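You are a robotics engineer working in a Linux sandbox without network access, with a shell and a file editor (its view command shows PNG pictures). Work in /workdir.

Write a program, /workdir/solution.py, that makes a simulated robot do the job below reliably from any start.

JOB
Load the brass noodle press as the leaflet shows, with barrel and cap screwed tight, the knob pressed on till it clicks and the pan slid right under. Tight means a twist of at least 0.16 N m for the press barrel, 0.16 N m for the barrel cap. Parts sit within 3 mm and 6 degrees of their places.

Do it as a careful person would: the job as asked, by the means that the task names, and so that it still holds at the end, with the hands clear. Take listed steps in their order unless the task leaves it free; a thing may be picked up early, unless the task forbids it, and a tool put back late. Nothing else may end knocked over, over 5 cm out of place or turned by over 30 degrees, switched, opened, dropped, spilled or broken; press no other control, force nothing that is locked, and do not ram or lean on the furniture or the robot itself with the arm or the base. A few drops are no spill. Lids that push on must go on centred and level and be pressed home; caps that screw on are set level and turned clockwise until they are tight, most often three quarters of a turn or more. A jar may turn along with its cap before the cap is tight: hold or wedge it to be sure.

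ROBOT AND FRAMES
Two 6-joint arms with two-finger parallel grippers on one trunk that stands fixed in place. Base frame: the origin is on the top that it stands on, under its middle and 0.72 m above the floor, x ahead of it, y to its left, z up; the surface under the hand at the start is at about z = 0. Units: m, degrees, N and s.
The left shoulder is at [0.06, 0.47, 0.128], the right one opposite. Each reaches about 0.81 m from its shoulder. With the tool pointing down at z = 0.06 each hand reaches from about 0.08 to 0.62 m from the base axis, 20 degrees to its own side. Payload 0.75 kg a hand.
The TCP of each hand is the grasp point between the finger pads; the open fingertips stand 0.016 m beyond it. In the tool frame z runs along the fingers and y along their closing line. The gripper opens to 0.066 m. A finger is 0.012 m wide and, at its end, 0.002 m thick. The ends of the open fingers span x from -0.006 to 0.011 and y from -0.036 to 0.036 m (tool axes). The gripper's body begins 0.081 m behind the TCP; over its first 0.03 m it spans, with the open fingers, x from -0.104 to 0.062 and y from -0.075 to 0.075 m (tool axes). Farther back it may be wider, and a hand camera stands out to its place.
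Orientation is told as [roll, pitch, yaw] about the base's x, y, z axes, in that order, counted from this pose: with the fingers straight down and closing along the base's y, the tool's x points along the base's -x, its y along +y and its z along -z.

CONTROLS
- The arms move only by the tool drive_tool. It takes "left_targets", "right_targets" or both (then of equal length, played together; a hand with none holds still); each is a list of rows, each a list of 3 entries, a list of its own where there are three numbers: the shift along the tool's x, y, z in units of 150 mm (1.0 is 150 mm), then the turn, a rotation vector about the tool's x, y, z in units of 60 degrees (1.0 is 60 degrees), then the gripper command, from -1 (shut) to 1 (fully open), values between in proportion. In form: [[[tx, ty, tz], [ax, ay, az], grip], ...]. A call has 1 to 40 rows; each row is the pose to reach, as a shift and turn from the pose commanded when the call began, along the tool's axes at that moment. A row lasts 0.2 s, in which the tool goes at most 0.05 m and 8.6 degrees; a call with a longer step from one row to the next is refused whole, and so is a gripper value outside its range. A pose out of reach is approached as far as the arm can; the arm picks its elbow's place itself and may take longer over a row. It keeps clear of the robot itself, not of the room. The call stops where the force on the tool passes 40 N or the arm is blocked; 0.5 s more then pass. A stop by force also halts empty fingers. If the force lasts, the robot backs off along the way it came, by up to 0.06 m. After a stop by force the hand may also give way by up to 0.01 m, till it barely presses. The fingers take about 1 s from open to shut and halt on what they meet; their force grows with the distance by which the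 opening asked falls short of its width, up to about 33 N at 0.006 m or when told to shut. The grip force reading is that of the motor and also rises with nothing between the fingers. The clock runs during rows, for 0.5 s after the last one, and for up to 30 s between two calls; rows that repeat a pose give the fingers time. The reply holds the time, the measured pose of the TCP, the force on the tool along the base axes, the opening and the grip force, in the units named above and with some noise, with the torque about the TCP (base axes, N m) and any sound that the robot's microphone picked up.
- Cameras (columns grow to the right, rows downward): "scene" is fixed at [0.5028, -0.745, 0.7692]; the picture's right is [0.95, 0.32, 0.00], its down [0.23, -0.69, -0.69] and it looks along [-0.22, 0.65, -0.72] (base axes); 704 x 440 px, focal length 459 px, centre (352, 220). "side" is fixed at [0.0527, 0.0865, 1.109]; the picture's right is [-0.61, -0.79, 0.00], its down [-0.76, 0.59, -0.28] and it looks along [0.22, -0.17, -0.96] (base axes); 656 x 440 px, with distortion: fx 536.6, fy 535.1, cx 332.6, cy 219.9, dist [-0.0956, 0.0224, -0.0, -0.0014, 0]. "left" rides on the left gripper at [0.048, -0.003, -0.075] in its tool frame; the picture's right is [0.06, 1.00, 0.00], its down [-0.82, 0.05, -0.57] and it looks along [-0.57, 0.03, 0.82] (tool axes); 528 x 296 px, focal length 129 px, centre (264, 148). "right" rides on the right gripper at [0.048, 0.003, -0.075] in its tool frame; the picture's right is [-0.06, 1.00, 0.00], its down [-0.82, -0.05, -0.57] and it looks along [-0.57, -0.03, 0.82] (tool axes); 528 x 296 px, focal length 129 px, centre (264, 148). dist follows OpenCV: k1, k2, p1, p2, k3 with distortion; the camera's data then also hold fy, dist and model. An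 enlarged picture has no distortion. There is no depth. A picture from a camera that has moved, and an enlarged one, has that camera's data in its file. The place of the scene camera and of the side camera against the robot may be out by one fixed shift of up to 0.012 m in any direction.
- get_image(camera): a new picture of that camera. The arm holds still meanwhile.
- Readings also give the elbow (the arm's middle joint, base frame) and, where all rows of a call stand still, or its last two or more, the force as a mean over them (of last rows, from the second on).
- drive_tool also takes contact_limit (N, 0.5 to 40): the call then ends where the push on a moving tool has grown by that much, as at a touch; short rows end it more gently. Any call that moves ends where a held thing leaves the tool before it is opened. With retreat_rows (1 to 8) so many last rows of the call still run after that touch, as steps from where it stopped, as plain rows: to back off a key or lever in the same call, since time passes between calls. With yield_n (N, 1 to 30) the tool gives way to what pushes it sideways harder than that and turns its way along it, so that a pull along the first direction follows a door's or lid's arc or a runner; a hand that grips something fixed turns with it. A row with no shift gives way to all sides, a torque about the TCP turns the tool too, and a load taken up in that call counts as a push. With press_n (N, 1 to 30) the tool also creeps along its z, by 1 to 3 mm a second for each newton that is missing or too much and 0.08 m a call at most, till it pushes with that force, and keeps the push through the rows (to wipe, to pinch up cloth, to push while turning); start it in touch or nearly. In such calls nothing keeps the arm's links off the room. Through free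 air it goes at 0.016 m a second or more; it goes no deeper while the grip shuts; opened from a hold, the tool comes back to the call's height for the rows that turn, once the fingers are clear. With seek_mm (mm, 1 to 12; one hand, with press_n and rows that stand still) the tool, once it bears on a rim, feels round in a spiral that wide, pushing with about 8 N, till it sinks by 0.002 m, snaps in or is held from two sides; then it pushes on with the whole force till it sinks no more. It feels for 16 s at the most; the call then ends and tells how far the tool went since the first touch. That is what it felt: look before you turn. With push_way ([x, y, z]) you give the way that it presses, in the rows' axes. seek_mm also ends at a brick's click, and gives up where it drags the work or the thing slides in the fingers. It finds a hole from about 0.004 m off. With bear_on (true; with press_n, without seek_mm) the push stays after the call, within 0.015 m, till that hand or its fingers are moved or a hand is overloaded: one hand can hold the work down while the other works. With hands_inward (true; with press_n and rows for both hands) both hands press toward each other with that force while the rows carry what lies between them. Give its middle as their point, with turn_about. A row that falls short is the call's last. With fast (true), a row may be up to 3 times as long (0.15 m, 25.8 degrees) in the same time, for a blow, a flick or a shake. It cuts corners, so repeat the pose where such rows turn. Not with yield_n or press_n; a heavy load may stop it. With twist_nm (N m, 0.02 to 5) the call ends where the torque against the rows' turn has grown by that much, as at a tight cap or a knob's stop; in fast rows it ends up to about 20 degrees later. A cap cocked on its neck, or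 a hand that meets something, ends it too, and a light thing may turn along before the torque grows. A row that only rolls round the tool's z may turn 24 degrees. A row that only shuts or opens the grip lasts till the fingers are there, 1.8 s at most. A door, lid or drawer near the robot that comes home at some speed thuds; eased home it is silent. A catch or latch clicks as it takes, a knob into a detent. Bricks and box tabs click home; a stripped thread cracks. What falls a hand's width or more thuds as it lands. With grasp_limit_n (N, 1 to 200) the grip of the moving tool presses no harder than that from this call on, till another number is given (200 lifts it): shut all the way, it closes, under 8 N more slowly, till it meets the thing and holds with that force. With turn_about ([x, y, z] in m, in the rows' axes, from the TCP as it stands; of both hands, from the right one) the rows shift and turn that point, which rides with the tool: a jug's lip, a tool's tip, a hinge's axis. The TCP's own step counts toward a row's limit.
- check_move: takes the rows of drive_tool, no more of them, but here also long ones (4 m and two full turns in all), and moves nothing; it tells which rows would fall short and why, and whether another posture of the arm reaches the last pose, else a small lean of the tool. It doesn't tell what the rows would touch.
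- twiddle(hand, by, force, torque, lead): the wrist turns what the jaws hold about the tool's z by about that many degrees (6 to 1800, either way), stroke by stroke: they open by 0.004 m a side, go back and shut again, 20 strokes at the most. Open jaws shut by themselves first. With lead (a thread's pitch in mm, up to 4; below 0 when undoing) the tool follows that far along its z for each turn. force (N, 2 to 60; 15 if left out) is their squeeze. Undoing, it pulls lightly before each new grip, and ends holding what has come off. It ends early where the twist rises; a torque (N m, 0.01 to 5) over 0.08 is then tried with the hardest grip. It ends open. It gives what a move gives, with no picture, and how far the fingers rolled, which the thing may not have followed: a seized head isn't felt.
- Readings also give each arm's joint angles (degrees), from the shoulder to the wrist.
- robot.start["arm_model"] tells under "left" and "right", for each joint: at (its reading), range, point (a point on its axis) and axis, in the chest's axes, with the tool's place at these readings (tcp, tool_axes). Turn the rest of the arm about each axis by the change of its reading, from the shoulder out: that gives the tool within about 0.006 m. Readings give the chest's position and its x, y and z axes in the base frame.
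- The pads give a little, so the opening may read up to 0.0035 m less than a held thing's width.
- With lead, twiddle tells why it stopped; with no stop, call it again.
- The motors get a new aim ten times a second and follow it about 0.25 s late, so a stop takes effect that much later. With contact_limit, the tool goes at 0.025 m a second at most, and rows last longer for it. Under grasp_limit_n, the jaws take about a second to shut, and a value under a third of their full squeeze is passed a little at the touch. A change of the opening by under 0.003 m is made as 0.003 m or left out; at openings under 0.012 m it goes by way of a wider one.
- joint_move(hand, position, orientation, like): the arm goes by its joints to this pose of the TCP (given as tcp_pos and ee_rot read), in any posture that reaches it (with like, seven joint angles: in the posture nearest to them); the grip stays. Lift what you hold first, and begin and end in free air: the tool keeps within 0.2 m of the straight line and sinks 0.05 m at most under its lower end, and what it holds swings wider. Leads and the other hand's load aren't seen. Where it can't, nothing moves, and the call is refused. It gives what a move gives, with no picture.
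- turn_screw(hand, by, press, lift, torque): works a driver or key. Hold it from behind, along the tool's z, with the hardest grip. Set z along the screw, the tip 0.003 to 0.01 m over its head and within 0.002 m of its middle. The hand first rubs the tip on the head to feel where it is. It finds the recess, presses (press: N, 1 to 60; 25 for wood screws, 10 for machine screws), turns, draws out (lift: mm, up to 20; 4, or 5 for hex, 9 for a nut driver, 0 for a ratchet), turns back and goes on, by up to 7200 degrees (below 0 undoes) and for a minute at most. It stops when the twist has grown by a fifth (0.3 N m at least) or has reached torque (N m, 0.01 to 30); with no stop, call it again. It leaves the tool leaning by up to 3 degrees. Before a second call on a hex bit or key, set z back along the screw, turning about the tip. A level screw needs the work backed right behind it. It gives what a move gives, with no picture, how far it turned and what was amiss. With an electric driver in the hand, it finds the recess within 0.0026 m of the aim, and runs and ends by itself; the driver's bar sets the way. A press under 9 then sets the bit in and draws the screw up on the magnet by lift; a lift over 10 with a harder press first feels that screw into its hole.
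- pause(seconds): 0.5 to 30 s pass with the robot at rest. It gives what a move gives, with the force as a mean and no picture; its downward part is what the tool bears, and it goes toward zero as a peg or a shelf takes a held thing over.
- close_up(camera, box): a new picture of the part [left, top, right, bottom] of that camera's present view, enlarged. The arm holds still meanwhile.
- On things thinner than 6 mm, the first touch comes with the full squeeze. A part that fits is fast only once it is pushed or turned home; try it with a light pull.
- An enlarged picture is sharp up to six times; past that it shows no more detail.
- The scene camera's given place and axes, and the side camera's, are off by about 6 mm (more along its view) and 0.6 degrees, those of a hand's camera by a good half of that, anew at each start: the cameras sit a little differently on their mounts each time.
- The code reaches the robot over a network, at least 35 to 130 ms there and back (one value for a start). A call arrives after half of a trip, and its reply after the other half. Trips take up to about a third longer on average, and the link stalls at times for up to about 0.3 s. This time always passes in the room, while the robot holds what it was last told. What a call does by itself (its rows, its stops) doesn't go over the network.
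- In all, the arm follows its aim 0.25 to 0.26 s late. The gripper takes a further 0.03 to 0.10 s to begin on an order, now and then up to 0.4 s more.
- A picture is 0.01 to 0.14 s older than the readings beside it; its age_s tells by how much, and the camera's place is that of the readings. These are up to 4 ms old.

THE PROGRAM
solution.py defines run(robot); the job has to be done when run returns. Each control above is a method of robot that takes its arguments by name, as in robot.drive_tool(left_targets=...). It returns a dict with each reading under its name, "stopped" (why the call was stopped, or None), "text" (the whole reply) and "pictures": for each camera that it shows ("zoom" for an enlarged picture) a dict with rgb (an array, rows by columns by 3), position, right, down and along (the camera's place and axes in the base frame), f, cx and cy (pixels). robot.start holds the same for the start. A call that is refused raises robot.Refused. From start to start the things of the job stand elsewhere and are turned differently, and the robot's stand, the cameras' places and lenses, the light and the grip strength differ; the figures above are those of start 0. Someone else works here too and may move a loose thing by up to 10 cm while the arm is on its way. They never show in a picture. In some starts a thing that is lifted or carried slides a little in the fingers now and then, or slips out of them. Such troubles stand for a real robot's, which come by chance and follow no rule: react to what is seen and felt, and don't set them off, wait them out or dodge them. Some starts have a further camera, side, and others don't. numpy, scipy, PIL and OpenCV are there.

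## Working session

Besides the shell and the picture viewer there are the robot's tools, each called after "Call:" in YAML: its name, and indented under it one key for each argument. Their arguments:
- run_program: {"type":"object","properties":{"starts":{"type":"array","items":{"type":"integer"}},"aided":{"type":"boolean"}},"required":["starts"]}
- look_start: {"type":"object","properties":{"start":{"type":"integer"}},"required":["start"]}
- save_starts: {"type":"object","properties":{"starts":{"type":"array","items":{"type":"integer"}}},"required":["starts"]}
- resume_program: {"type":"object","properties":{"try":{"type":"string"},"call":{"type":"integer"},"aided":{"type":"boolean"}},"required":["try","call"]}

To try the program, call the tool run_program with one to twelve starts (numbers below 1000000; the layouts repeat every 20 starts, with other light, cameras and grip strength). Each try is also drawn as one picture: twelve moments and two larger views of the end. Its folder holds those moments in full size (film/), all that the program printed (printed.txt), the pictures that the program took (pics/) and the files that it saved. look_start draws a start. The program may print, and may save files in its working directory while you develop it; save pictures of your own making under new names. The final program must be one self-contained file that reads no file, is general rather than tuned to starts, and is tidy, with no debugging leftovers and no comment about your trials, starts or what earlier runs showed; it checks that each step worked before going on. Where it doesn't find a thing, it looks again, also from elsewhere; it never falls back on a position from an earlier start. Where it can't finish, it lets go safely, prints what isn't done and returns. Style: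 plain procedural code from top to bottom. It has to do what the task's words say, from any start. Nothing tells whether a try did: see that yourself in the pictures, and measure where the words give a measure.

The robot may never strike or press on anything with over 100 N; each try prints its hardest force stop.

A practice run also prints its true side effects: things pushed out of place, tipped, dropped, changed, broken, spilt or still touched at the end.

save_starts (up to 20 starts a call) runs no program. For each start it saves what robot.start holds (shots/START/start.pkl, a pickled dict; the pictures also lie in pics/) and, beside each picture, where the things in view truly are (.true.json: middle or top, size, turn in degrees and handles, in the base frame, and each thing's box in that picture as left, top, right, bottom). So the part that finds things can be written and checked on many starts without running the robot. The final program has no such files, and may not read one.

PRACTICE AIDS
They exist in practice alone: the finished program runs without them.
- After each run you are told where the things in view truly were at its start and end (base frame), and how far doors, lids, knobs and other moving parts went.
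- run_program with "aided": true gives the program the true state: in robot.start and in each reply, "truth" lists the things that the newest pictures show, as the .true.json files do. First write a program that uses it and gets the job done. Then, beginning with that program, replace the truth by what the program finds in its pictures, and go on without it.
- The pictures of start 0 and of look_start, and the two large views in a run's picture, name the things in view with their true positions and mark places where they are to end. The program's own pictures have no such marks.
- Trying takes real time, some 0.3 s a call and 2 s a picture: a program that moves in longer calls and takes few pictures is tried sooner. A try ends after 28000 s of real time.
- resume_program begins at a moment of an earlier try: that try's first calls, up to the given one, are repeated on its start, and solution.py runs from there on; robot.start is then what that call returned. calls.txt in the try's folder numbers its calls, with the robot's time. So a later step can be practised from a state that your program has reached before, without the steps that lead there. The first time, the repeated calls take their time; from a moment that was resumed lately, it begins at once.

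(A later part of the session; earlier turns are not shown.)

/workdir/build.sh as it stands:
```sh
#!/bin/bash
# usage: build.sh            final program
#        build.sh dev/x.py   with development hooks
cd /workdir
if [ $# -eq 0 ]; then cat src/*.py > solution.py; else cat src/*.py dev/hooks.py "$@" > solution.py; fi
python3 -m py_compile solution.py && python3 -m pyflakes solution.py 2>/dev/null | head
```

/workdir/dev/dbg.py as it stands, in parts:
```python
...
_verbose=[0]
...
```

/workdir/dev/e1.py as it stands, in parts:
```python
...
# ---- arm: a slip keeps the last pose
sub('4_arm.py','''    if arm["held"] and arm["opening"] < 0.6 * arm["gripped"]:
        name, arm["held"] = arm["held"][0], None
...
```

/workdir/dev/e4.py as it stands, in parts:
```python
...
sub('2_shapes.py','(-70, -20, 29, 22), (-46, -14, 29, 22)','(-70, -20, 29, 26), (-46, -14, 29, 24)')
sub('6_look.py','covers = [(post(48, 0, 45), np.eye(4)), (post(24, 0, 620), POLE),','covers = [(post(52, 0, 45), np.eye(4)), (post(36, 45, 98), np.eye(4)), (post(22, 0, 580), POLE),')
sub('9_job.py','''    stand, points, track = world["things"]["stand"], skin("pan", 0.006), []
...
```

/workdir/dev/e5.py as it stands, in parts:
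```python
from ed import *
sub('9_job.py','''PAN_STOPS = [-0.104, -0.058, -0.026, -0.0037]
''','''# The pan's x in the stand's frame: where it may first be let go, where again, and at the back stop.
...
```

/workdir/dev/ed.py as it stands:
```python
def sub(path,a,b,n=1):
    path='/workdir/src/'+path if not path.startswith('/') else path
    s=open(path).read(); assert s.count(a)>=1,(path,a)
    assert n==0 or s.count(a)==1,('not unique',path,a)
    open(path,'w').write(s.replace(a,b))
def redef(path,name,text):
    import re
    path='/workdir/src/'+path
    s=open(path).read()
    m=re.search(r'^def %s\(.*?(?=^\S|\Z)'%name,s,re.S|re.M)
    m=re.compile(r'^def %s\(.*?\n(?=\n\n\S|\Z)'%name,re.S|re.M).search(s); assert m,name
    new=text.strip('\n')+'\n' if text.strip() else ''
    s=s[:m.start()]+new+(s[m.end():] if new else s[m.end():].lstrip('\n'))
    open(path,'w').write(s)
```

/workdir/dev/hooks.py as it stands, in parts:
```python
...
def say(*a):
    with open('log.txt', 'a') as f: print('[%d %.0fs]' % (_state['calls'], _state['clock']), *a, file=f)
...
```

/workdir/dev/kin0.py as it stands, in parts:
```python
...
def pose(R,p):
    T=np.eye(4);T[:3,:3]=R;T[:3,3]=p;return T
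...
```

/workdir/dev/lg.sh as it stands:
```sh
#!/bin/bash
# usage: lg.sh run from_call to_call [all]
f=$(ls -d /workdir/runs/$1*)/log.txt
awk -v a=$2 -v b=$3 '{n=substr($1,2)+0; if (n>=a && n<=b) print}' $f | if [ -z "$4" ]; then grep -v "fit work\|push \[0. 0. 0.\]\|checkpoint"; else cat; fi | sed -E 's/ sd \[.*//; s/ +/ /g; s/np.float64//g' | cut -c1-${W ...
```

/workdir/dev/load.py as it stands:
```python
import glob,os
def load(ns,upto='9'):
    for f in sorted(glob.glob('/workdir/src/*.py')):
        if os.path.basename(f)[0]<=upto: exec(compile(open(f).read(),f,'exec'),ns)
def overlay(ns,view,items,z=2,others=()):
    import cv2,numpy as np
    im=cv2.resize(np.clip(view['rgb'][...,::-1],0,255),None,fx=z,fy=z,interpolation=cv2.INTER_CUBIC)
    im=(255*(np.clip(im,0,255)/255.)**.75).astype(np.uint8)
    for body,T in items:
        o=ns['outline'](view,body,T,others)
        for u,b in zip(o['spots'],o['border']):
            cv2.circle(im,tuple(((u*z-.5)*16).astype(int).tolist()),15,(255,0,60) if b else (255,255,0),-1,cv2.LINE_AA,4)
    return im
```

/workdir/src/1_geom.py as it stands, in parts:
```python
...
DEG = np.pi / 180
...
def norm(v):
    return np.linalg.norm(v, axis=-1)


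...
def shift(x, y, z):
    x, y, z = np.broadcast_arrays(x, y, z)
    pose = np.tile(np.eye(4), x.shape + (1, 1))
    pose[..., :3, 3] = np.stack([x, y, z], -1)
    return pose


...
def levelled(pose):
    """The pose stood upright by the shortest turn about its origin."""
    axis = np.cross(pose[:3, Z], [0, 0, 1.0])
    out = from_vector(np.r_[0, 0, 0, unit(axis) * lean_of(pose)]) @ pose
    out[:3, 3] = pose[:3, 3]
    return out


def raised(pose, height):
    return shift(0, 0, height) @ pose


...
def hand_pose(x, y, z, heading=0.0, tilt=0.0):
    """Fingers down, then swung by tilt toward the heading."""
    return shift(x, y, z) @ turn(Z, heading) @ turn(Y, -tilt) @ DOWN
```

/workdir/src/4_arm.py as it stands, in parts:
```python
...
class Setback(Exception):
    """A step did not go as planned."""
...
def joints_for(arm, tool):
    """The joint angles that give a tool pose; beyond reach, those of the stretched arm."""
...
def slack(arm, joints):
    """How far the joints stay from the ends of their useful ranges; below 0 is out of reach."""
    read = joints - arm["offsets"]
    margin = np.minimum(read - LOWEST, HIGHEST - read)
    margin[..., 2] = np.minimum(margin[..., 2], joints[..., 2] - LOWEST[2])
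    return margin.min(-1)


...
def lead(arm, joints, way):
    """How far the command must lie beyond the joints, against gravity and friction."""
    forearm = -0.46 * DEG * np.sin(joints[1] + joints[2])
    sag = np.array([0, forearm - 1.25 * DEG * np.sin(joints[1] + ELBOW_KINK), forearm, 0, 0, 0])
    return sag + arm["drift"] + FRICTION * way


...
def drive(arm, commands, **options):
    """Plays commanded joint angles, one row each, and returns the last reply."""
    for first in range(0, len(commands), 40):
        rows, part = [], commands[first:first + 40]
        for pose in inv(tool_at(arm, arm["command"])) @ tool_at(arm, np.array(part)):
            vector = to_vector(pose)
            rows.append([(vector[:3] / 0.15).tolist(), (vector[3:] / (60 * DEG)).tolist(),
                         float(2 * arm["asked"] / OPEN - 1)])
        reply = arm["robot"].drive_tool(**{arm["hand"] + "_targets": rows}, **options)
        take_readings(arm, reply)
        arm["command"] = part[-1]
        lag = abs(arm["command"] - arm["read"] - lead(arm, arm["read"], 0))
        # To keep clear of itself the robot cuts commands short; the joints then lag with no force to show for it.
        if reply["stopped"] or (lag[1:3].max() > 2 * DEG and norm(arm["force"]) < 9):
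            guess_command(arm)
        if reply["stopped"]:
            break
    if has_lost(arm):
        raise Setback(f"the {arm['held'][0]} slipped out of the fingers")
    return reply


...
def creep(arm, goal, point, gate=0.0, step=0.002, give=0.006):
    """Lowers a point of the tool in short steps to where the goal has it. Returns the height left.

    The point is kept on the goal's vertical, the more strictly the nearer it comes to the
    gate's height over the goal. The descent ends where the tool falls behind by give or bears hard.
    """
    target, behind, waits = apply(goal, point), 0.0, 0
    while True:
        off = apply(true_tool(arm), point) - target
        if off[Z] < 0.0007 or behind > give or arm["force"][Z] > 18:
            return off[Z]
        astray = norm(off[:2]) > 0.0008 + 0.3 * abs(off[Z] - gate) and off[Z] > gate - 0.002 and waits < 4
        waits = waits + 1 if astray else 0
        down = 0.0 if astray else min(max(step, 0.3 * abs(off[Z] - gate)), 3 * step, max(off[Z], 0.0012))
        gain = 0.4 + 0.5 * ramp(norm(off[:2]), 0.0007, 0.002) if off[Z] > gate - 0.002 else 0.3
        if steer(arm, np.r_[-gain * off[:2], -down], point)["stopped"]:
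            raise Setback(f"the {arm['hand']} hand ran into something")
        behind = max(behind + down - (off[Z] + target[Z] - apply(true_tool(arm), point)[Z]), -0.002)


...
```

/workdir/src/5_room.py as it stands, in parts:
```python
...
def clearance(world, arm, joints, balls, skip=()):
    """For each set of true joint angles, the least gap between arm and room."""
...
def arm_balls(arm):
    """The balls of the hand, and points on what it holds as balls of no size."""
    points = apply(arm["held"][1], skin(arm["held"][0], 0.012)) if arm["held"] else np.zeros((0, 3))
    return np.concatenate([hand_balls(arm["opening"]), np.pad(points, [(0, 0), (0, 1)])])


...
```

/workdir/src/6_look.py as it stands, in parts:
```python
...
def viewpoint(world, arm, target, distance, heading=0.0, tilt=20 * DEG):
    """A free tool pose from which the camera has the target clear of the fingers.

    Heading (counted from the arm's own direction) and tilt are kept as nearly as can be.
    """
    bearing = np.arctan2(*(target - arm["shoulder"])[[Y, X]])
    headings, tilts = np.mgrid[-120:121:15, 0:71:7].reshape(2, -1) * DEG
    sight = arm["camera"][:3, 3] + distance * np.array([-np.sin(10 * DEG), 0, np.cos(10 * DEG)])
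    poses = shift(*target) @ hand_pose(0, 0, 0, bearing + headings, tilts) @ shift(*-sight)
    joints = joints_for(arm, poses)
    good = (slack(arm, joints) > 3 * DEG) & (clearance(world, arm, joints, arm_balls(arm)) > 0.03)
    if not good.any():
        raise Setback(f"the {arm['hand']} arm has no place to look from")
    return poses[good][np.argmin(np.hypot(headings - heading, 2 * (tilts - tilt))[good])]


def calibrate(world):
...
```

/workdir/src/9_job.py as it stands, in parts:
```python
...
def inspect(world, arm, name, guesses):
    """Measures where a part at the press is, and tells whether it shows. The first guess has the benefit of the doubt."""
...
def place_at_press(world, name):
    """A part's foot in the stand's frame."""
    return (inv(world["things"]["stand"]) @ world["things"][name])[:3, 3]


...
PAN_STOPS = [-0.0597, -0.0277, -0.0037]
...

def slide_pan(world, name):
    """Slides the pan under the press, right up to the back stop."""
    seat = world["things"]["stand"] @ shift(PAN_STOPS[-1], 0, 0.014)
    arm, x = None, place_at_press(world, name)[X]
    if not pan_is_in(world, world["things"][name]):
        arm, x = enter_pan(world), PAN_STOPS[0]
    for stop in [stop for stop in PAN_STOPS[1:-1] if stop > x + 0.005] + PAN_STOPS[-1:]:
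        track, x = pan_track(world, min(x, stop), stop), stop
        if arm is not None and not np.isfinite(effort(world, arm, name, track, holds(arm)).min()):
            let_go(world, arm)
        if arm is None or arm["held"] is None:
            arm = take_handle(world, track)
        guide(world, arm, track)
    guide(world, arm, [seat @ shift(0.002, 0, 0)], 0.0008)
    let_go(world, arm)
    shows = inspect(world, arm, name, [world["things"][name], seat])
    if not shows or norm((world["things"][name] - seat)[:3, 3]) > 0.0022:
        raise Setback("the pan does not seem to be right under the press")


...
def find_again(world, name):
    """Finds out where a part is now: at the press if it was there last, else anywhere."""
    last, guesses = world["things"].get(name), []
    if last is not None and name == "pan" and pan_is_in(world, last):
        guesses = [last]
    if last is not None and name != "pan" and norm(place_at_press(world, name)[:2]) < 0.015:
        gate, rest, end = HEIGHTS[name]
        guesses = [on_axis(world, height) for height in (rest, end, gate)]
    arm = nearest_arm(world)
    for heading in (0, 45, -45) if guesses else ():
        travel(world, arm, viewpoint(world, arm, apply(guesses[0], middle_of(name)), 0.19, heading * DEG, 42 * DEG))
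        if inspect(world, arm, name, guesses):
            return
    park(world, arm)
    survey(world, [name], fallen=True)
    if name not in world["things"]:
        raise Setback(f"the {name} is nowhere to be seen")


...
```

View /workdir/dev/a.png

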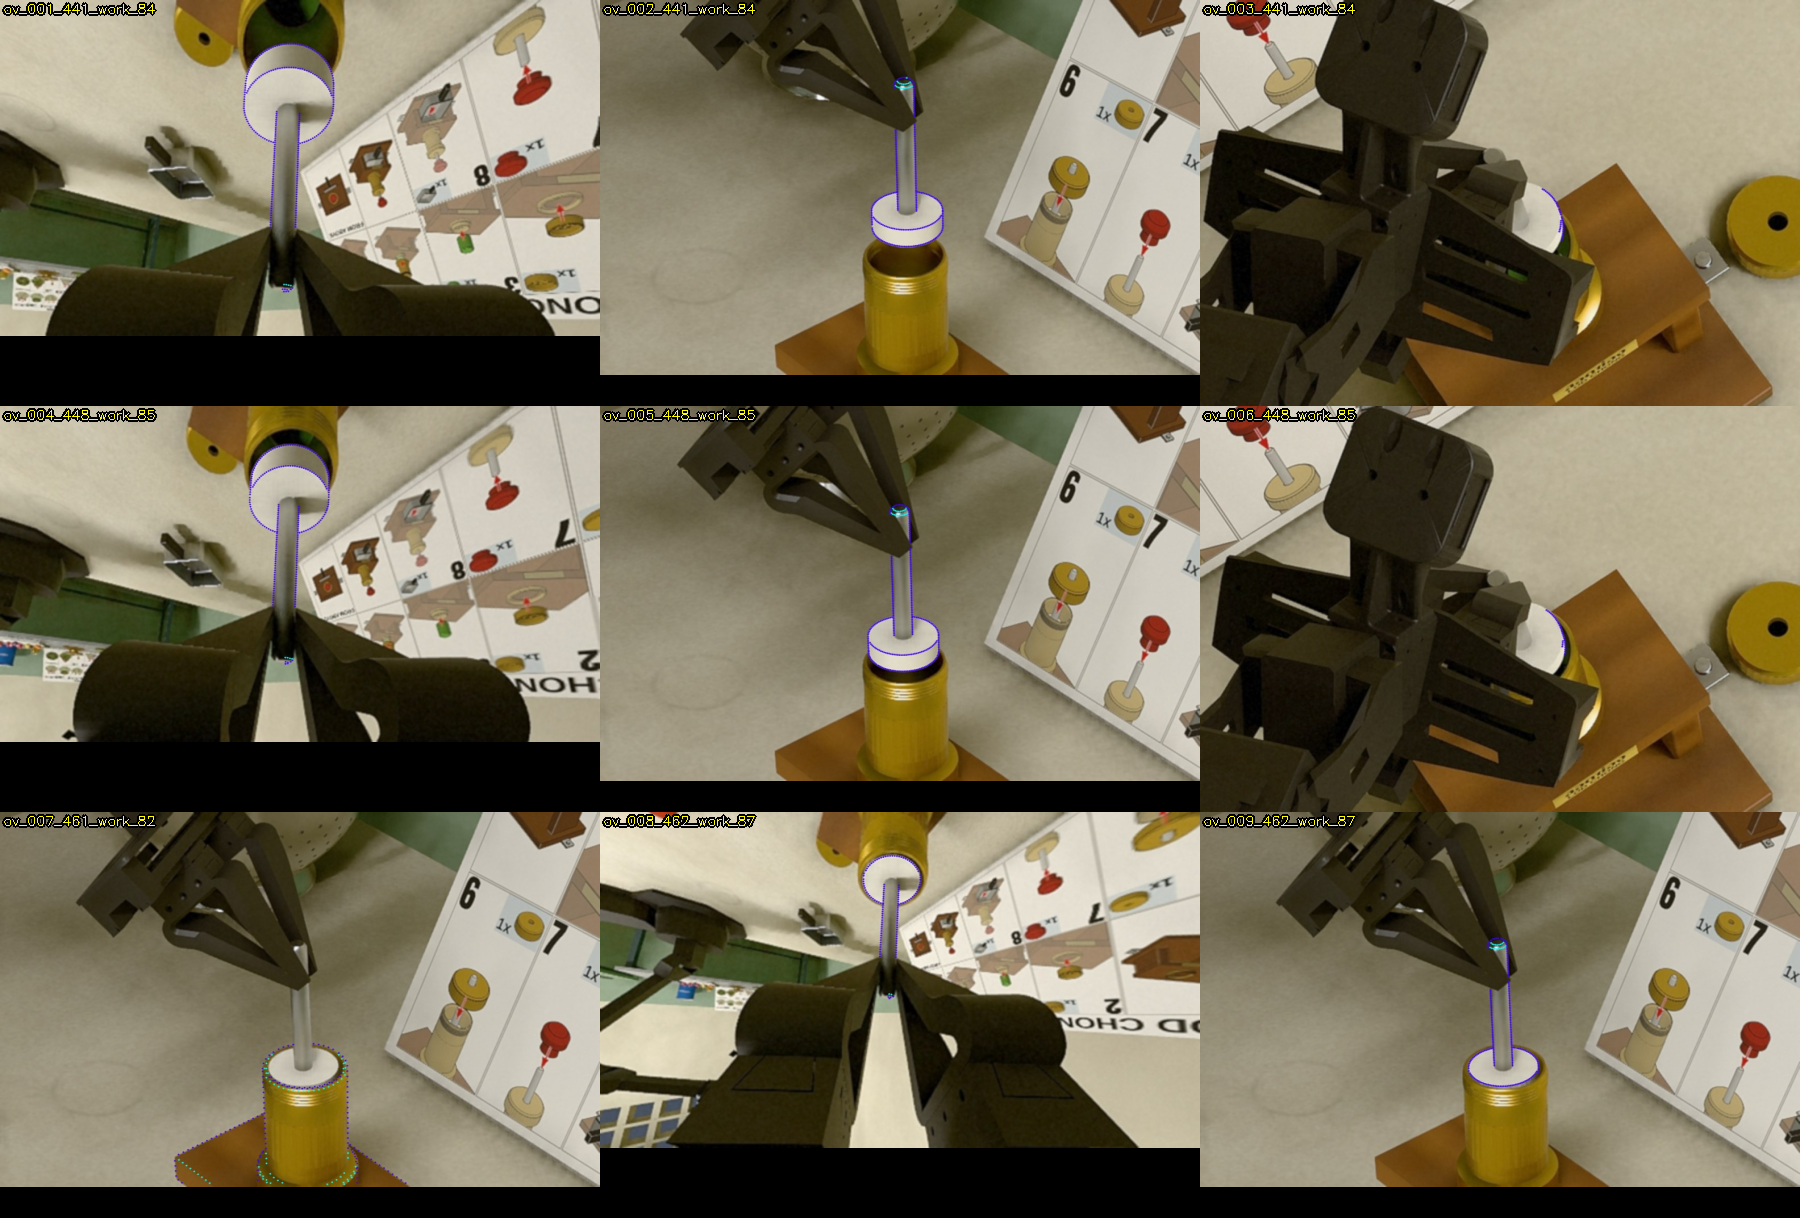

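```bash
cd /workdir/dev && python3 - <<'EOF'
from ed import *
sub('4_arm.py','''        lag = abs(arm["command"] - arm["read"] - lead(arm, arm["read"], 0))
        # To keep clear of itself the robot cuts commands short; the joints then lag with no force to show for it.
        if reply["stopped"] or (lag[1:3].max() > 2 * DEG and norm(arm["force"]) < 9):
''','''        # To keep clear of itself the robot cuts commands short; the joints then lag with no force to show for it.
        lag = abs(arm["command"] - arm["read"] - lead(arm, arm["read"], 0))[1:3].max()
        if reply["stopped"] or (norm(arm["force"]) < 9 and (lag > 2 * DEG or "out of reach" in reply["text"])):
''')
sub('6_look.py','''    headings, tilts = np.mgrid[-120:121:15, 0:71:7].reshape(2, -1) * DEG
    sight = arm["camera"][:3, 3] + distance * np.array([-np.sin(10 * DEG), 0, np.cos(10 * DEG)])
    poses = shift(*target) @ hand_pose(0, 0, 0, bearing + headings, tilts) @ shift(*-sight)
    joints = joints_for(arm, poses)
    good = (slack(arm, joints) > 3 * DEG) & (clearance(world, arm, joints, arm_balls(arm)) > 0.03)
    if not good.any():
        raise Setback(f"the {arm['hand']} arm has no place to look from")
    return poses[good][np.argmin(np.hypot(headings - heading, 2 * (tilts - tilt))[good])]
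''','''    headings, tilts = np.mgrid[-120:121:15, 0:71:7].reshape(2, -1) * DEG
    for away in distance + np.array([0, 0.05, 0.1]):
        sight = arm["camera"][:3, 3] + away * np.array([-np.sin(10 * DEG), 0, np.cos(10 * DEG)])
        poses = shift(*target) @ hand_pose(0, 0, 0, bearing + headings, tilts) @ shift(*-sight)
        joints = joints_for(arm, poses)
        good = (slack(arm, joints) > 3 * DEG) & (clearance(world, arm, joints, arm_balls(arm)) > 0.03)
        if good.any():
            return poses[good][np.argmin(np.hypot(headings - heading, 2 * (tilts - tilt))[good])]
    raise Setback(f"the {arm['hand']} arm has no place to look from")
''')
sub('6_look.py','''    Heading (counted from the arm's own direction) and tilt are kept as nearly as can be.''','''    Distance, heading (counted from the arm's own direction) and tilt are kept as nearly as can be.''')
sub('9_job.py','''    shows = inspect(world, arm, name, [world["things"][name], seat])
    if not shows or norm((world["things"][name] - seat)[:3, 3]) > 0.0022:
''','''    shows = inspect(world, arm, name, [on_plate(world, world["things"][name]), seat])
    x, y, _ = place_at_press(world, name)
    if not shows or np.hypot(min(x - PAN_STOPS[-1], 0), y) > 0.0022:
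''')
sub('9_job.py','''def slide_pan(world, name):''','''def on_plate(world, pose):
    """The pose of a pan that has come down on the stand's plate."""
    return raised(levelled(pose), 0.014 - pose[Z, 3])


def slide_pan(world, name):''')
sub('9_job.py','''        guesses = [last]
''','''        guesses = [on_plate(world, last)]
''')
EOF
cd ..; grep checkpoint runs/037_start43/log.txt; cat > dev/r.py <<'EOF'
_RESUME='/workdir/runs/037_start43/ck_barrel.pkl'; _verbose[0]=1
STEPS=STEPS[:4]
_st2=steer
def steer(arm,move,point):
    c0=arm['command'].copy(); r0=arm['read'].copy()
    r=_st2(arm,move,point)
    if arm['held']: say('      cmd',(arm['command']-c0)/DEG,'got',(arm['read']-r0)/DEG,'lag',(arm['command']-arm['read'])/DEG,arm['force'],arm['read']/DEG)
    return r
EOF
./build.sh dev/dbg.py dev/whole.py dev/r.py
```

```text
[32 43s] checkpoint bearings
[52 61s] checkpoint survey
[104 118s] checkpoint die cup
[152 158s] checkpoint dough
[341 331s] checkpoint barrel
[552 511s] checkpoint piston
[733 673s] checkpoint cap
[797 742s] checkpoint knob
[927 870s] checkpoint pan
```

Call:
resume_program:
  try: "037_start43"
  call: 341
  aided: true

```text
start 43: the program ran to its end; ended at 392 s after 78 calls; force stops 0; side effects: none; picture: runs/045_start43/film.png
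truly, at the start (base frame, m): die cup middle [0.442, 0.082, 0.009], turned -133.0 degrees; pandan dough middle [0.411, 0.389, 0.023], turned 63.0 degrees; piston middle [0.196, -0.21, 0.044], turned -25.0 degrees; catch pan middle [0.347, -0.259, 0.02], turned -134.0 degrees; press barrel middle [0.333, 0.26, 0.026], turned 15.0 degrees; barrel cap middle [0.321, -0.034, 0.009], turned -140.0 degrees; push knob middle [0.125, -0.097, 0.016], turned 167.0 degrees; flat dough saucer middle [0.24, 0.4, 0.003], turned -90.0 degrees; leaflet middle [0.634, 0.059, 0.133], turned -90.0 degrees
truly, at the end (base frame, m): die cup middle [0.33, 0.1, 0.099], turned -161.0 degrees; pandan dough middle [0.33, 0.101, 0.116], turned 23.0 degrees; piston middle [0.33, 0.101, 0.182], turned 1.0 degrees; catch pan middle [0.347, -0.259, 0.02], turned -134.0 degrees; press barrel middle [0.33, 0.1, 0.13], turned 150.0 degrees; barrel cap middle [0.321, -0.034, 0.009], turned -140.0 degrees; push knob middle [0.125, -0.097, 0.016], turned 167.0 degrees; flat dough saucer middle [0.24, 0.4, 0.003], turned -90.0 degrees
The press is loaded.
```

```bash
cd /workdir && W=230 dev/lg.sh 045_start43 362 430 | cut -c1-230 | head -90
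```

```text
[362 349s] GRASP piston left opening 8.5 est [-133.12 -311.95 47.06] truth ([0.197, -0.21, 0.044], 0, -26.0) tilt 45
[370 357s] steer [ 0.61 -0.48 -3. ] -> [-0.38 -0.61 1.93] rot [-0.31 -0.05 0.34] Fz 2
[370 357s] cmd [ 0. 0.07 0.6 0.22 -0.85 -0.21] got [-0.16 -0.02 1.03 0.69 -1.53 -0.87] lag [-0.1 -1.17 -0.47 0. -0.12 0.23] [ 3.4 -5.9 1.6] [-57.11 -7.84 104.53 11.06 39.28 -12.54]
[371 358s] steer [ 0.15 0.25 -1.93] -> [-0.57 -0.9 0.84] rot [-0.39 -0.12 0.25] Fz 1
[371 358s] cmd [ 0. 0.04 0.31 0.14 -0.32 -0.1 ] got [-0.03 -0.02 0.28 0.02 -0.37 0. ] lag [-0.07 -1.1 -0.43 0.13 -0.07 0.13] [ 3.7 -5.4 1.2] [-57.13 -7.86 104.81 11.08 38.91 -12.53]
[372 358s] steer [ 0.31 0.49 -0. ] -> [-0.48 -0.42 -0.28] rot [-0.27 -0.11 0.32] Fz 0
[372 358s] cmd [ 0. -0. -0.02 0.14 0.08 -0.01] got [-0.01 0.04 0.13 0.18 -0.04 -0.16] lag [-0.06 -1.14 -0.58 0.1 0.05 0.28] [ 3. -4.1 0.5] [-57.15 -7.82 104.94 11.25 38.87 -12.69]
[372 358s] creep [-0.98 0.79 5.71] -> [-0.48 -0.42 -0.28] rot [-0.27 -0.11 0.32] in 3 elbow 105
[376 360s] steer [ 0.13 0.02 -2. ] -> [-0.4 0.29 34.61] rot [ 0.39 -0.44 -0.38] Fz -1
[376 360s] cmd [ 0. 0.05 0.34 0.12 -0.4 -0.11] got [ 0.05 -0.06 0.23 -0.2 -0.22 0.59] lag [-0.11 -1.03 -0.47 0.42 -0.12 -0.43] [ 2.4 -2.3 -1.1] [-57.1 -7.89 105.17 11.06 38.65 -12.1 ]
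[377 361s] steer [ 0.16 -0.11 -2. ] -> [-0.43 0.45 34.5 ] rot [ 0.44 -0.49 -0.41] Fz 1
[377 361s] cmd [-0. 0.05 0.35 0.11 -0.45 -0.12] got [-0.02 -0.02 0.05 0.08 -0.02 -0.01] lag [-0.09 -0.95 -0.16 0.45 -0.55 -0.54] [ 2.1 -3.3 1.2] [-57.12 -7.91 105.22 11.14 38.63 -12.11]
[378 362s] steer [ 0.17 -0.18 -2. ] -> [-0.57 -0.07 33.72] rot [ 0.27 -0.45 -0.44] Fz 2
[378 362s] cmd [-0. 0.05 0.36 0.11 -0.47 -0.13] got [ 0.03 0.01 0.19 -0.16 -0.32 0.05] lag [-0.12 -0.9 0.01 0.72 -0.71 -0.71] [ 3. -3.6 2. ] [-57.09 -7.9 105.41 10.98 38.31 -12.06]
[379 363s] steer [ 0.23 0.03 -2. ] -> [-0. -0.06 32.72] rot [ 0.16 -0.62 -0.26] Fz 2
[379 363s] cmd [ 0. 0.05 0.35 0.15 -0.42 -0.12] got [-0.06 -0.02 0.31 0.48 -0.43 -0.53] lag [-0.06 -0.83 0.04 0.4 -0.7 -0.3 ] [ 2.3 -2.8 1.9] [-57.15 -7.93 105.72 11.45 37.88 -12.59]
[380 363s] steer [ 0. 0.02 -2. ] -> [ 0.46 0.28 31.22] rot [ 0.17 -0.8 -0.3 ] Fz 1
[380 363s] cmd [ 0. 0.05 0.33 0.09 -0.37 -0.1 ] got [ 0.02 -0.03 0.37 0.2 -0.43 -0.05] lag [-0.08 -0.75 -0. 0.28 -0.63 -0.35] [ 2.4 -3.1 1.4] [-57.13 -7.95 106.09 11.65 37.45 -12.65]
[381 364s] steer [-0.18 -0.11 -2. ] -> [ 0.94 0.6 29.31] rot [ 0.15 -0.91 -0.11] Fz 2
[381 364s] cmd [ 0. 0.05 0.32 0.02 -0.37 -0.09] got [-0.04 0.01 0.4 0.46 -0.46 -0.52] lag [-0.04 -0.71 -0.08 -0.16 -0.55 0.08] [ 1.6 -2.4 1.9] [-57.16 -7.94 106.49 12.11 36.99 -13.17]
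[382 365s] steer [-0.53 -0.33 -0. ] -> [ 0.94 0.6 29.11] rot [ 0.15 -0.91 -0.11] Fz 2
[382 365s] cmd [ 0. -0. -0.01 -0.2 0.01 0.05] got [ 0. 0.01 0.03 0.01 -0.04 -0.01] lag [-0.04 -0.72 -0.13 -0.37 -0.5 0.14] [ 1.3 -1.7 2.4] [-57.16 -7.93 106.53 12.12 36.96 -13.18]
[383 366s] steer [-0.53 -0.34 -0. ] -> [-0.83 -0.49 29.13] rot [-0.13 -0.41 -0.08] Fz 1
[383 366s] cmd [-0. -0. -0.01 -0.2 0.01 0.05] got [ 0. 0.01 -0.08 -0.67 0.11 0.13] lag [-0.05 -0.73 -0.05 0.1 -0.59 0.05] [ 1.2 -1.1 1.1] [-57.16 -7.92 106.44 11.45 37.06 -13.05]
[384 366s] steer [ 0.42 0.24 -2. ] -> [-0.02 -1.42 28.09] rot [-0.32 -0.83 -0.44] Fz 2
[384 366s] cmd [ 0. 0.06 0.33 0.24 -0.39 -0.15] got [ 0.03 -0.01 0.42 0.03 -0.85 0.34] lag [-0.07 -0.66 -0.14 0.31 -0.14 -0.44] [ 1.5 -2.4 2.1] [-57.14 -7.93 106.87 11.48 36.21 -12.71]
[384 366s] creep [-0.34 -0.06 35.38] -> [-0.02 -1.42 28.09] rot [-0.32 -0.83 -0.44] in 9 elbow 107
[393 371s] steer [-0.32 0.38 -3. ] -> [ 0.24 -0.69 4.09] rot [-0.24 -0.22 0.26] Fz 2
[393 371s] cmd [ 0. 0.06 0.45 0.05 -0.38 -0.08] got [-0.12 -0.04 0.66 0.41 -0.68 -0.54] lag [-0.07 -0.78 -0.22 -0.24 -0.05 0.4 ] [ 1.4 -2.9 2.3] [-56.83 -8.26 104.92 10.51 38.62 -12.15]
[394 372s] steer [-0.1 0.28 -3. ] -> [-0.72 -0.44 0.19] rot [-0.16 -0.16 0.18] Fz 1
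[394 372s] cmd [ 0. 0.07 0.47 0.11 -0.46 -0.12] got [-0.08 0.01 0.69 0.1 -0.6 -0.14] lag [ 0.01 -0.73 -0.44 -0.24 0.09 0.43] [ 1. -3. 1.3] [-56.91 -8.24 105.61 10.62 38.02 -12.29]
[394 372s] creep [ 0.62 -0.75 7.1 ] -> [-0.72 -0.44 0.19] rot [-0.16 -0.16 0.18] in 2 elbow 106
[398 374s] steer [ 0.19 -0.02 -2. ] -> [-0.47 -0.05 33.94] rot [-0.43 -0.48 -0.09] Fz 2
[398 374s] cmd [-0. 0.05 0.35 0.13 -0.43 -0.12] got [ 0.03 -0.02 0.36 -0.03 -0.45 0.07] lag [-0.02 -0.66 -0.45 -0.08 0.11 0.25] [ 2. -2.4 1.9] [-56.89 -8.26 105.97 10.59 37.57 -12.23]
[399 374s] steer [ 0.19 0.02 -2. ] -> [-0.45 0.18 32.24] rot [-0.43 -0.48 -0.08] Fz 2
[399 374s] cmd [-0. 0.05 0.34 0.14 -0.41 -0.12] got [ 0.02 0.01 0.31 0.06 -0.33 -0.07] lag [-0.04 -0.62 -0.42 -0. 0.02 0.2 ] [ 2.1 -2. 1.9] [-56.87 -8.25 106.28 10.65 37.25 -12.29]
[400 375s] steer [ 0.18 -0.07 -2. ] -> [-0.63 0.41 30.34] rot [-0.43 -0.48 -0.06] Fz 2
[400 375s] cmd [ 0. 0.06 0.35 0.13 -0.44 -0.12] got [-0.01 -0. 0.37 0.1 -0.36 -0.13] lag [-0.03 -0.56 -0.44 0.02 -0.06 0.21] [ 1.8 -1.7 2.3] [-56.88 -8.25 106.65 10.75 36.89 -12.42]
[401 376s] steer [ 0.26 -0.17 -2. ] -> [-0.81 0.54 28.24] rot [-0.42 -0.48 -0.05] Fz 2
[401 376s] cmd [-0. 0.06 0.36 0.14 -0.49 -0.14] got [-0.02 0.02 0.38 0.13 -0.39 -0.16] lag [-0. -0.52 -0.46 0.04 -0.16 0.23] [ 1.2 -1.6 1.9] [-56.9 -8.23 107.03 10.87 36.49 -12.59]
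[402 377s] steer [ 0.41 -0.27 -2. ] -> [-0.71 0.06 27.65] rot [-0.58 -0.61 -0.04] Fz 1
[402 377s] cmd [ 0. 0.07 0.37 0.18 -0.56 -0.16] got [-0.05 -0.02 0.24 0.19 -0.39 -0.23] lag [ 0.05 -0.43 -0.32 0.03 -0.32 0.29] [ 1.2 -1.6 1.4] [-56.95 -8.25 107.26 11.07 36.1 -12.81]
[403 378s] steer [ 0.21 -0.02 -2. ] -> [-0.61 -0.03 27.16] rot [-0.65 -0.67 -0.03] Fz 2
[403 378s] cmd [ 0. 0.06 0.34 0.15 -0.43 -0.13] got [-0. -0.02 0.17 0.08 -0.24 -0.09] lag [ 0.05 -0.34 -0.15 0.1 -0.51 0.25] [ 0.4 -0.9 2.4] [-56.96 -8.27 107.43 11.15 35.86 -12.9 ]
[404 378s] steer [ 0.18 0.01 -2. ] -> [-0.48 0.68 24.49] rot [-0.42 -0.84 -0.53] Fz 1
[404 378s] cmd [-0. 0.06 0.33 0.15 -0.42 -0.13] got [ 0.14 0.02 0.46 -0.35 -0.47 0.89] lag [-0.08 -0.3 -0.28 0.6 -0.46 -0.77] [ 0.5 -0.9 1.4] [-56.82 -8.25 107.89 10.8 35.39 -12.01]
[405 379s] steer [ 0.14 -0.2 -2. ] -> [-0.02 -0.63 24.14] rot [-0.74 -0.92 -0.56] Fz 2
[405 379s] cmd [ 0. 0.07 0.35 0.11 -0.48 -0.13] got [ 0.03 0.06 0.15 -0.09 -0.53 -0.02] lag [-0.11 -0.29 -0.08 0.8 -0.41 -0.89] [ 0.1 -0.5 2.5] [-56.79 -8.19 108.04 10.71 34.86 -12.03]
[406 380s] steer [ 0.01 0.19 -2. ] -> [-0.21 -0.52 22.65] rot [-0.74 -0.92 -0.65] Fz 2
[406 380s] cmd [ 0. 0.06 0.3 0.11 -0.32 -0.1 ] got [ 0.02 0.01 0.28 -0.08 -0.31 0.12] lag [-0.14 -0.23 -0.06 0.98 -0.42 -1.1 ] [ 0.2 -0.5 1.5] [-56.77 -8.18 108.33 10.64 34.55 -11.91]
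[407 381s] steer [ 0.06 0.16 -2.21] -> [-0.58 -0.18 20.05] rot [-0.74 -0.92 -0.63] Fz 3
[407 381s] cmd [ 0. 0.07 0.34 0.13 -0.38 -0.12] got [-0.03 0. 0.5 0.18 -0.49 -0.22] lag [-0.1 -0.16 -0.23 0.94 -0.31 -1. ] [0.1 0.7 2.6] [-56.8 -8.18 108.83 10.81 34.06 -12.13]
[408 381s] steer [ 0.17 0.05 -2.99] -> [ 1.02 0.17 12.34] rot [-0.36 -0.72 -0.04] Fz 2
[408 381s] cmd [ 0. 0.83 0.47 0.2 -0.59 -0.19] got [-0.03 0.7 0.55 1.04 -0.71 -1.35] lag [-0.07 -0.02 -0.3 0.09 -0.19 0.17] [0.6 0.2 2.1] [-56.83 -7.48 109.38 11.85 33.36 -13.48]
[409 382s] steer [-0.31 -0.05 -5.3 ] -> [0.64 0.22 7.15] rot [-0.13 -0.72 -0.37] Fz 2
[409 382s] cmd [ 0. 0.21 0.78 0.16 -0.95 -0.28] got [ 0.01 0.27 0.64 -0.09 -0.75 0.34] lag [-0.09 -0.08 -0.16 0.35 -0.4 -0.46] [-0.5 -0.2 2.1] [-56.81 -7.22 110.02 11.76 32.61 -13.14]
[410 383s] steer [-0.19 -0.07 -6. ] -> [-0.03 0.45 0.44] rot [-0.01 -0.55 -0.41] Fz 2
[410 383s] cmd [-0. 0.26 0.88 0.25 -1.12 -0.35] got [-0.01 0.3 0.89 0.13 -0.99 -0.23] lag [-0.08 -0.12 -0.16 0.47 -0.52 -0.58] [-0.1 0. 1.8] [-56.82 -6.91 110.91 11.89 31.62 -13.37]
[410 383s] creep [-0.49 0.04 35.41] -> [-0.03 0.45 0.44] rot [-0.01 -0.55 -0.41] in 13 elbow 111
[418 387s] fit piston 0.90 n341 moved [-0.22 0.36 0.89] [ 0.08 -0.11 0.05]
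[418 387s] fit piston 0.89 n340 moved [-0.7 -0.6 -2.11] [-0.71 0.44 0.12]
[418 387s] INSPECT piston True [ -0.23 0.35 138.89] 0.1 truth ([0.33, 0.101, 0.182], 0, 1.0)
[418 387s] DONE piston truth ([0.33, 0.101, 0.182], 0, 1.0)
[419 392s] PRINT The press is loaded.
[419 392s] END cpu 7
```

```bash
cd /workdir/dev && python3 - <<'EOF'
from ed import *
sub('4_arm.py','''        if off[Z] < 0.0007 or behind > give or arm["force"][Z] > 18:''','''        if off[Z] < 0.0007 or behind > give * np.interp(arm["force"][Z], (4, 7, 18), (3, 1, 0)):''')
sub('4_arm.py','''The descent ends where the tool falls behind by give or bears hard.''','''The descent ends where the tool, bearing on something, falls
    behind by about give.''')
EOF
cd .. && sed -n '/^def creep/,/^def make_up/p' src/4_arm.py && ./build.sh dev/dbg.py dev/whole.py
```

```text
def creep(arm, goal, point, gate=0.0, step=0.002, give=0.006):
    """Lowers a point of the tool in short steps to where the goal has it. Returns the height left.

    The point is kept on the goal's vertical, the more strictly the nearer it comes to the
    gate's height over the goal. The descent ends where the tool, bearing on something, falls
    behind by about give.
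    """
    target, behind, waits = apply(goal, point), 0.0, 0
    while True:
        off = apply(true_tool(arm), point) - target
        if off[Z] < 0.0007 or behind > give * np.interp(arm["force"][Z], (4, 7, 18), (3, 1, 0)):
            return off[Z]
        astray = norm(off[:2]) > 0.0008 + 0.3 * abs(off[Z] - gate) and off[Z] > gate - 0.002 and waits < 4
        waits = waits + 1 if astray else 0
        down = 0.0 if astray else min(max(step, 0.3 * abs(off[Z] - gate)), 3 * step, max(off[Z], 0.0012))
        gain = 0.4 + 0.5 * ramp(norm(off[:2]), 0.0007, 0.002) if off[Z] > gate - 0.002 else 0.3
        if steer(arm, np.r_[-gain * off[:2], -down], point)["stopped"]:
            raise Setback(f"the {arm['hand']} hand ran into something")
        behind = max(behind + down - (off[Z] + target[Z] - apply(true_tool(arm), point)[Z]), -0.002)


def make_up(arm, goal):
```

```bash
cd /workdir && ls && wc -l src/*.py && cat build.sh && cat dev/sum.sh && cat dev/whole.py && tail -5 solution.py
```

```text
__pycache__
build.sh
dev
pics
runs
shots
solution.py
src
src_bak1
start0
   99 src/1_geom.py
  120 src/2_shapes.py
  268 src/3_vision.py
  252 src/4_arm.py
  151 src/5_room.py
  206 src/6_look.py
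  156 src/7_find.py
  252 src/8_handle.py
  409 src/9_job.py
 1913 total
#!/bin/bash
# usage: build.sh            final program
#        build.sh dev/x.py   with development hooks
cd /workdir
if [ $# -eq 0 ]; then cat src/*.py > solution.py; else cat src/*.py dev/hooks.py "$@" > solution.py; fi
python3 -m py_compile solution.py && python3 -m pyflakes solution.py 2>/dev/null | head
#!/bin/bash
# usage: sum.sh run_prefix
for d in /workdir/runs/$1*; do echo "== $(basename $d)"; grep -h "PRINT\|Traceback\|Error\|END\|stopped in\|DONE pan\|DONE knob" $d/log.txt | sed -E 's/ +/ /g' | cut -c1-${W:-200}; done
# ---- whole-run harness
import builtins as _bi, collections as _col, traceback as _tb
_NAMES={"die cup":"die cup","dough":"pandan dough","barrel":"press barrel","piston":"piston","cap":"barrel cap","knob":"push knob","pan":"catch pan"}
_ring=_col.deque(maxlen=10)
_fit2=fit
def fit(views,body,pose,spread,reach,others=(),pivot=None):
    f=_fit2(views,body,pose,spread,reach,others,pivot)
    name=[n for n in SHAPES if SHAPES[n] is body]
    _ring.append((views[:3],body,f['pose'],others,'%d_%s_%02d'%(_state['calls'],name[0] if name else 'work',100*f['score'])))
    return f
def _dump():
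    for views,body,pose,others,tag in list(_ring):
        if 'work' in tag and len(views)==1 and len(body['faces'])>600 and _ring[-1][4]!=tag and not tag.startswith(str(_state['calls']-2)): continue
        for v in views: snap(v,[(body,pose)],tag,others)
    _ring.clear()
def print(*a,**k):
    _bi.print(*a,**k)
    if 'file' not in k:
        say('PRINT',*a)
        if 'loaded' not in str(a): _dump()
def _truth(name):
    t=_state['truth'].get(_NAMES[name]); return t and (t['centre'],t.get('tilt'),t.get('yaw'))
_fit_part=fit_part
def fit_part(world,name,actions):
    if name in world['fitted']: return
    _world[0]=world; _tag[0]=_TAG
    say('=====',name,'cpu %.0f'%_time.process_time())
    _fit_part(world,name,actions)
    say('DONE',name,'truth',_truth(name)); checkpoint(world,name)
_inspect=inspect
def inspect(world,arm,name,guesses):
    r=_inspect(world,arm,name,guesses); say('INSPECT',name,r,place_at_press(world,name)*1000,'%.1f'%(lean_of(world['things'][name])/DEG),'truth',_truth(name)); return r
_grasp=grasp
def grasp(world,arm,name):
    P=world['things'][name]; m=middle_of(name) if name!='pan' else [-0.024,0,0.02]
    try: _grasp(world,arm,name)
    finally: say('GRASP',name,arm['hand'],'opening %.1f'%(arm['opening']*1000),'est',(inv(world['things']['stand'])@P@shift(*m))[:3,3]*1000,'truth',_truth(name),'tilt %.0f'%(lean_of(true_tool(arm)@DOWN)/DEG))
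_roll=roll; _tw=[]
def roll(arm,angle):
    t=_roll(arm,angle)
    if arm['asked']==0: _tw.append((angle,t))
    elif _tw: say('  stroke %.0f deg, twist max %.2f last'%(sum(a for a,_ in _tw)/DEG,max(t for _,t in _tw)),np.array([t for _,t in _tw[-5:]])); _tw.clear()
    return t
_push=push
def push(arm,joints,force):
    r=_push(arm,joints,force); say('  push',force,'read',r[arm['hand']+'_ft_force'],r.get('heard'),'z %.1f'%(true_tool(arm)[2,3]*1000)); return r
_survey=survey; _gb=get_bearings; _nw=new_world
def survey(world,names,**k):
    if _RESUME and len(names)>5: return
    _tag[0]=0; _survey(world,names,**k); _tag[0]=_TAG
    say('SURVEY',{n:(np.round(apply(world['things'][n],middle_of(n))*1000).tolist(),round(lean_of(world['things'][n])/DEG)) if n in world['things'] else None for n in names},'stand',world['things']['stand'][:2,3]*1000)
    if len(names)>5: checkpoint(world,'survey')
def get_bearings(world):
    if not _RESUME: _gb(world); checkpoint(world,'bearings')
def new_world(robot):
    return restore(robot,_RESUME) if _RESUME else _nw(robot)
_RESUME=None; _TAG=1
_run=run
def run(robot):
    try: _run(_Robot(robot))
    except Exception:
        say(_tb.format_exc()); _dump(); raise
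    say('END cpu %.0f'%_time.process_time())
def run(robot):
    try: _run(_Robot(robot))
    except Exception:
        say(_tb.format_exc()); _dump(); raise
    say('END cpu %.0f'%_time.process_time())
```

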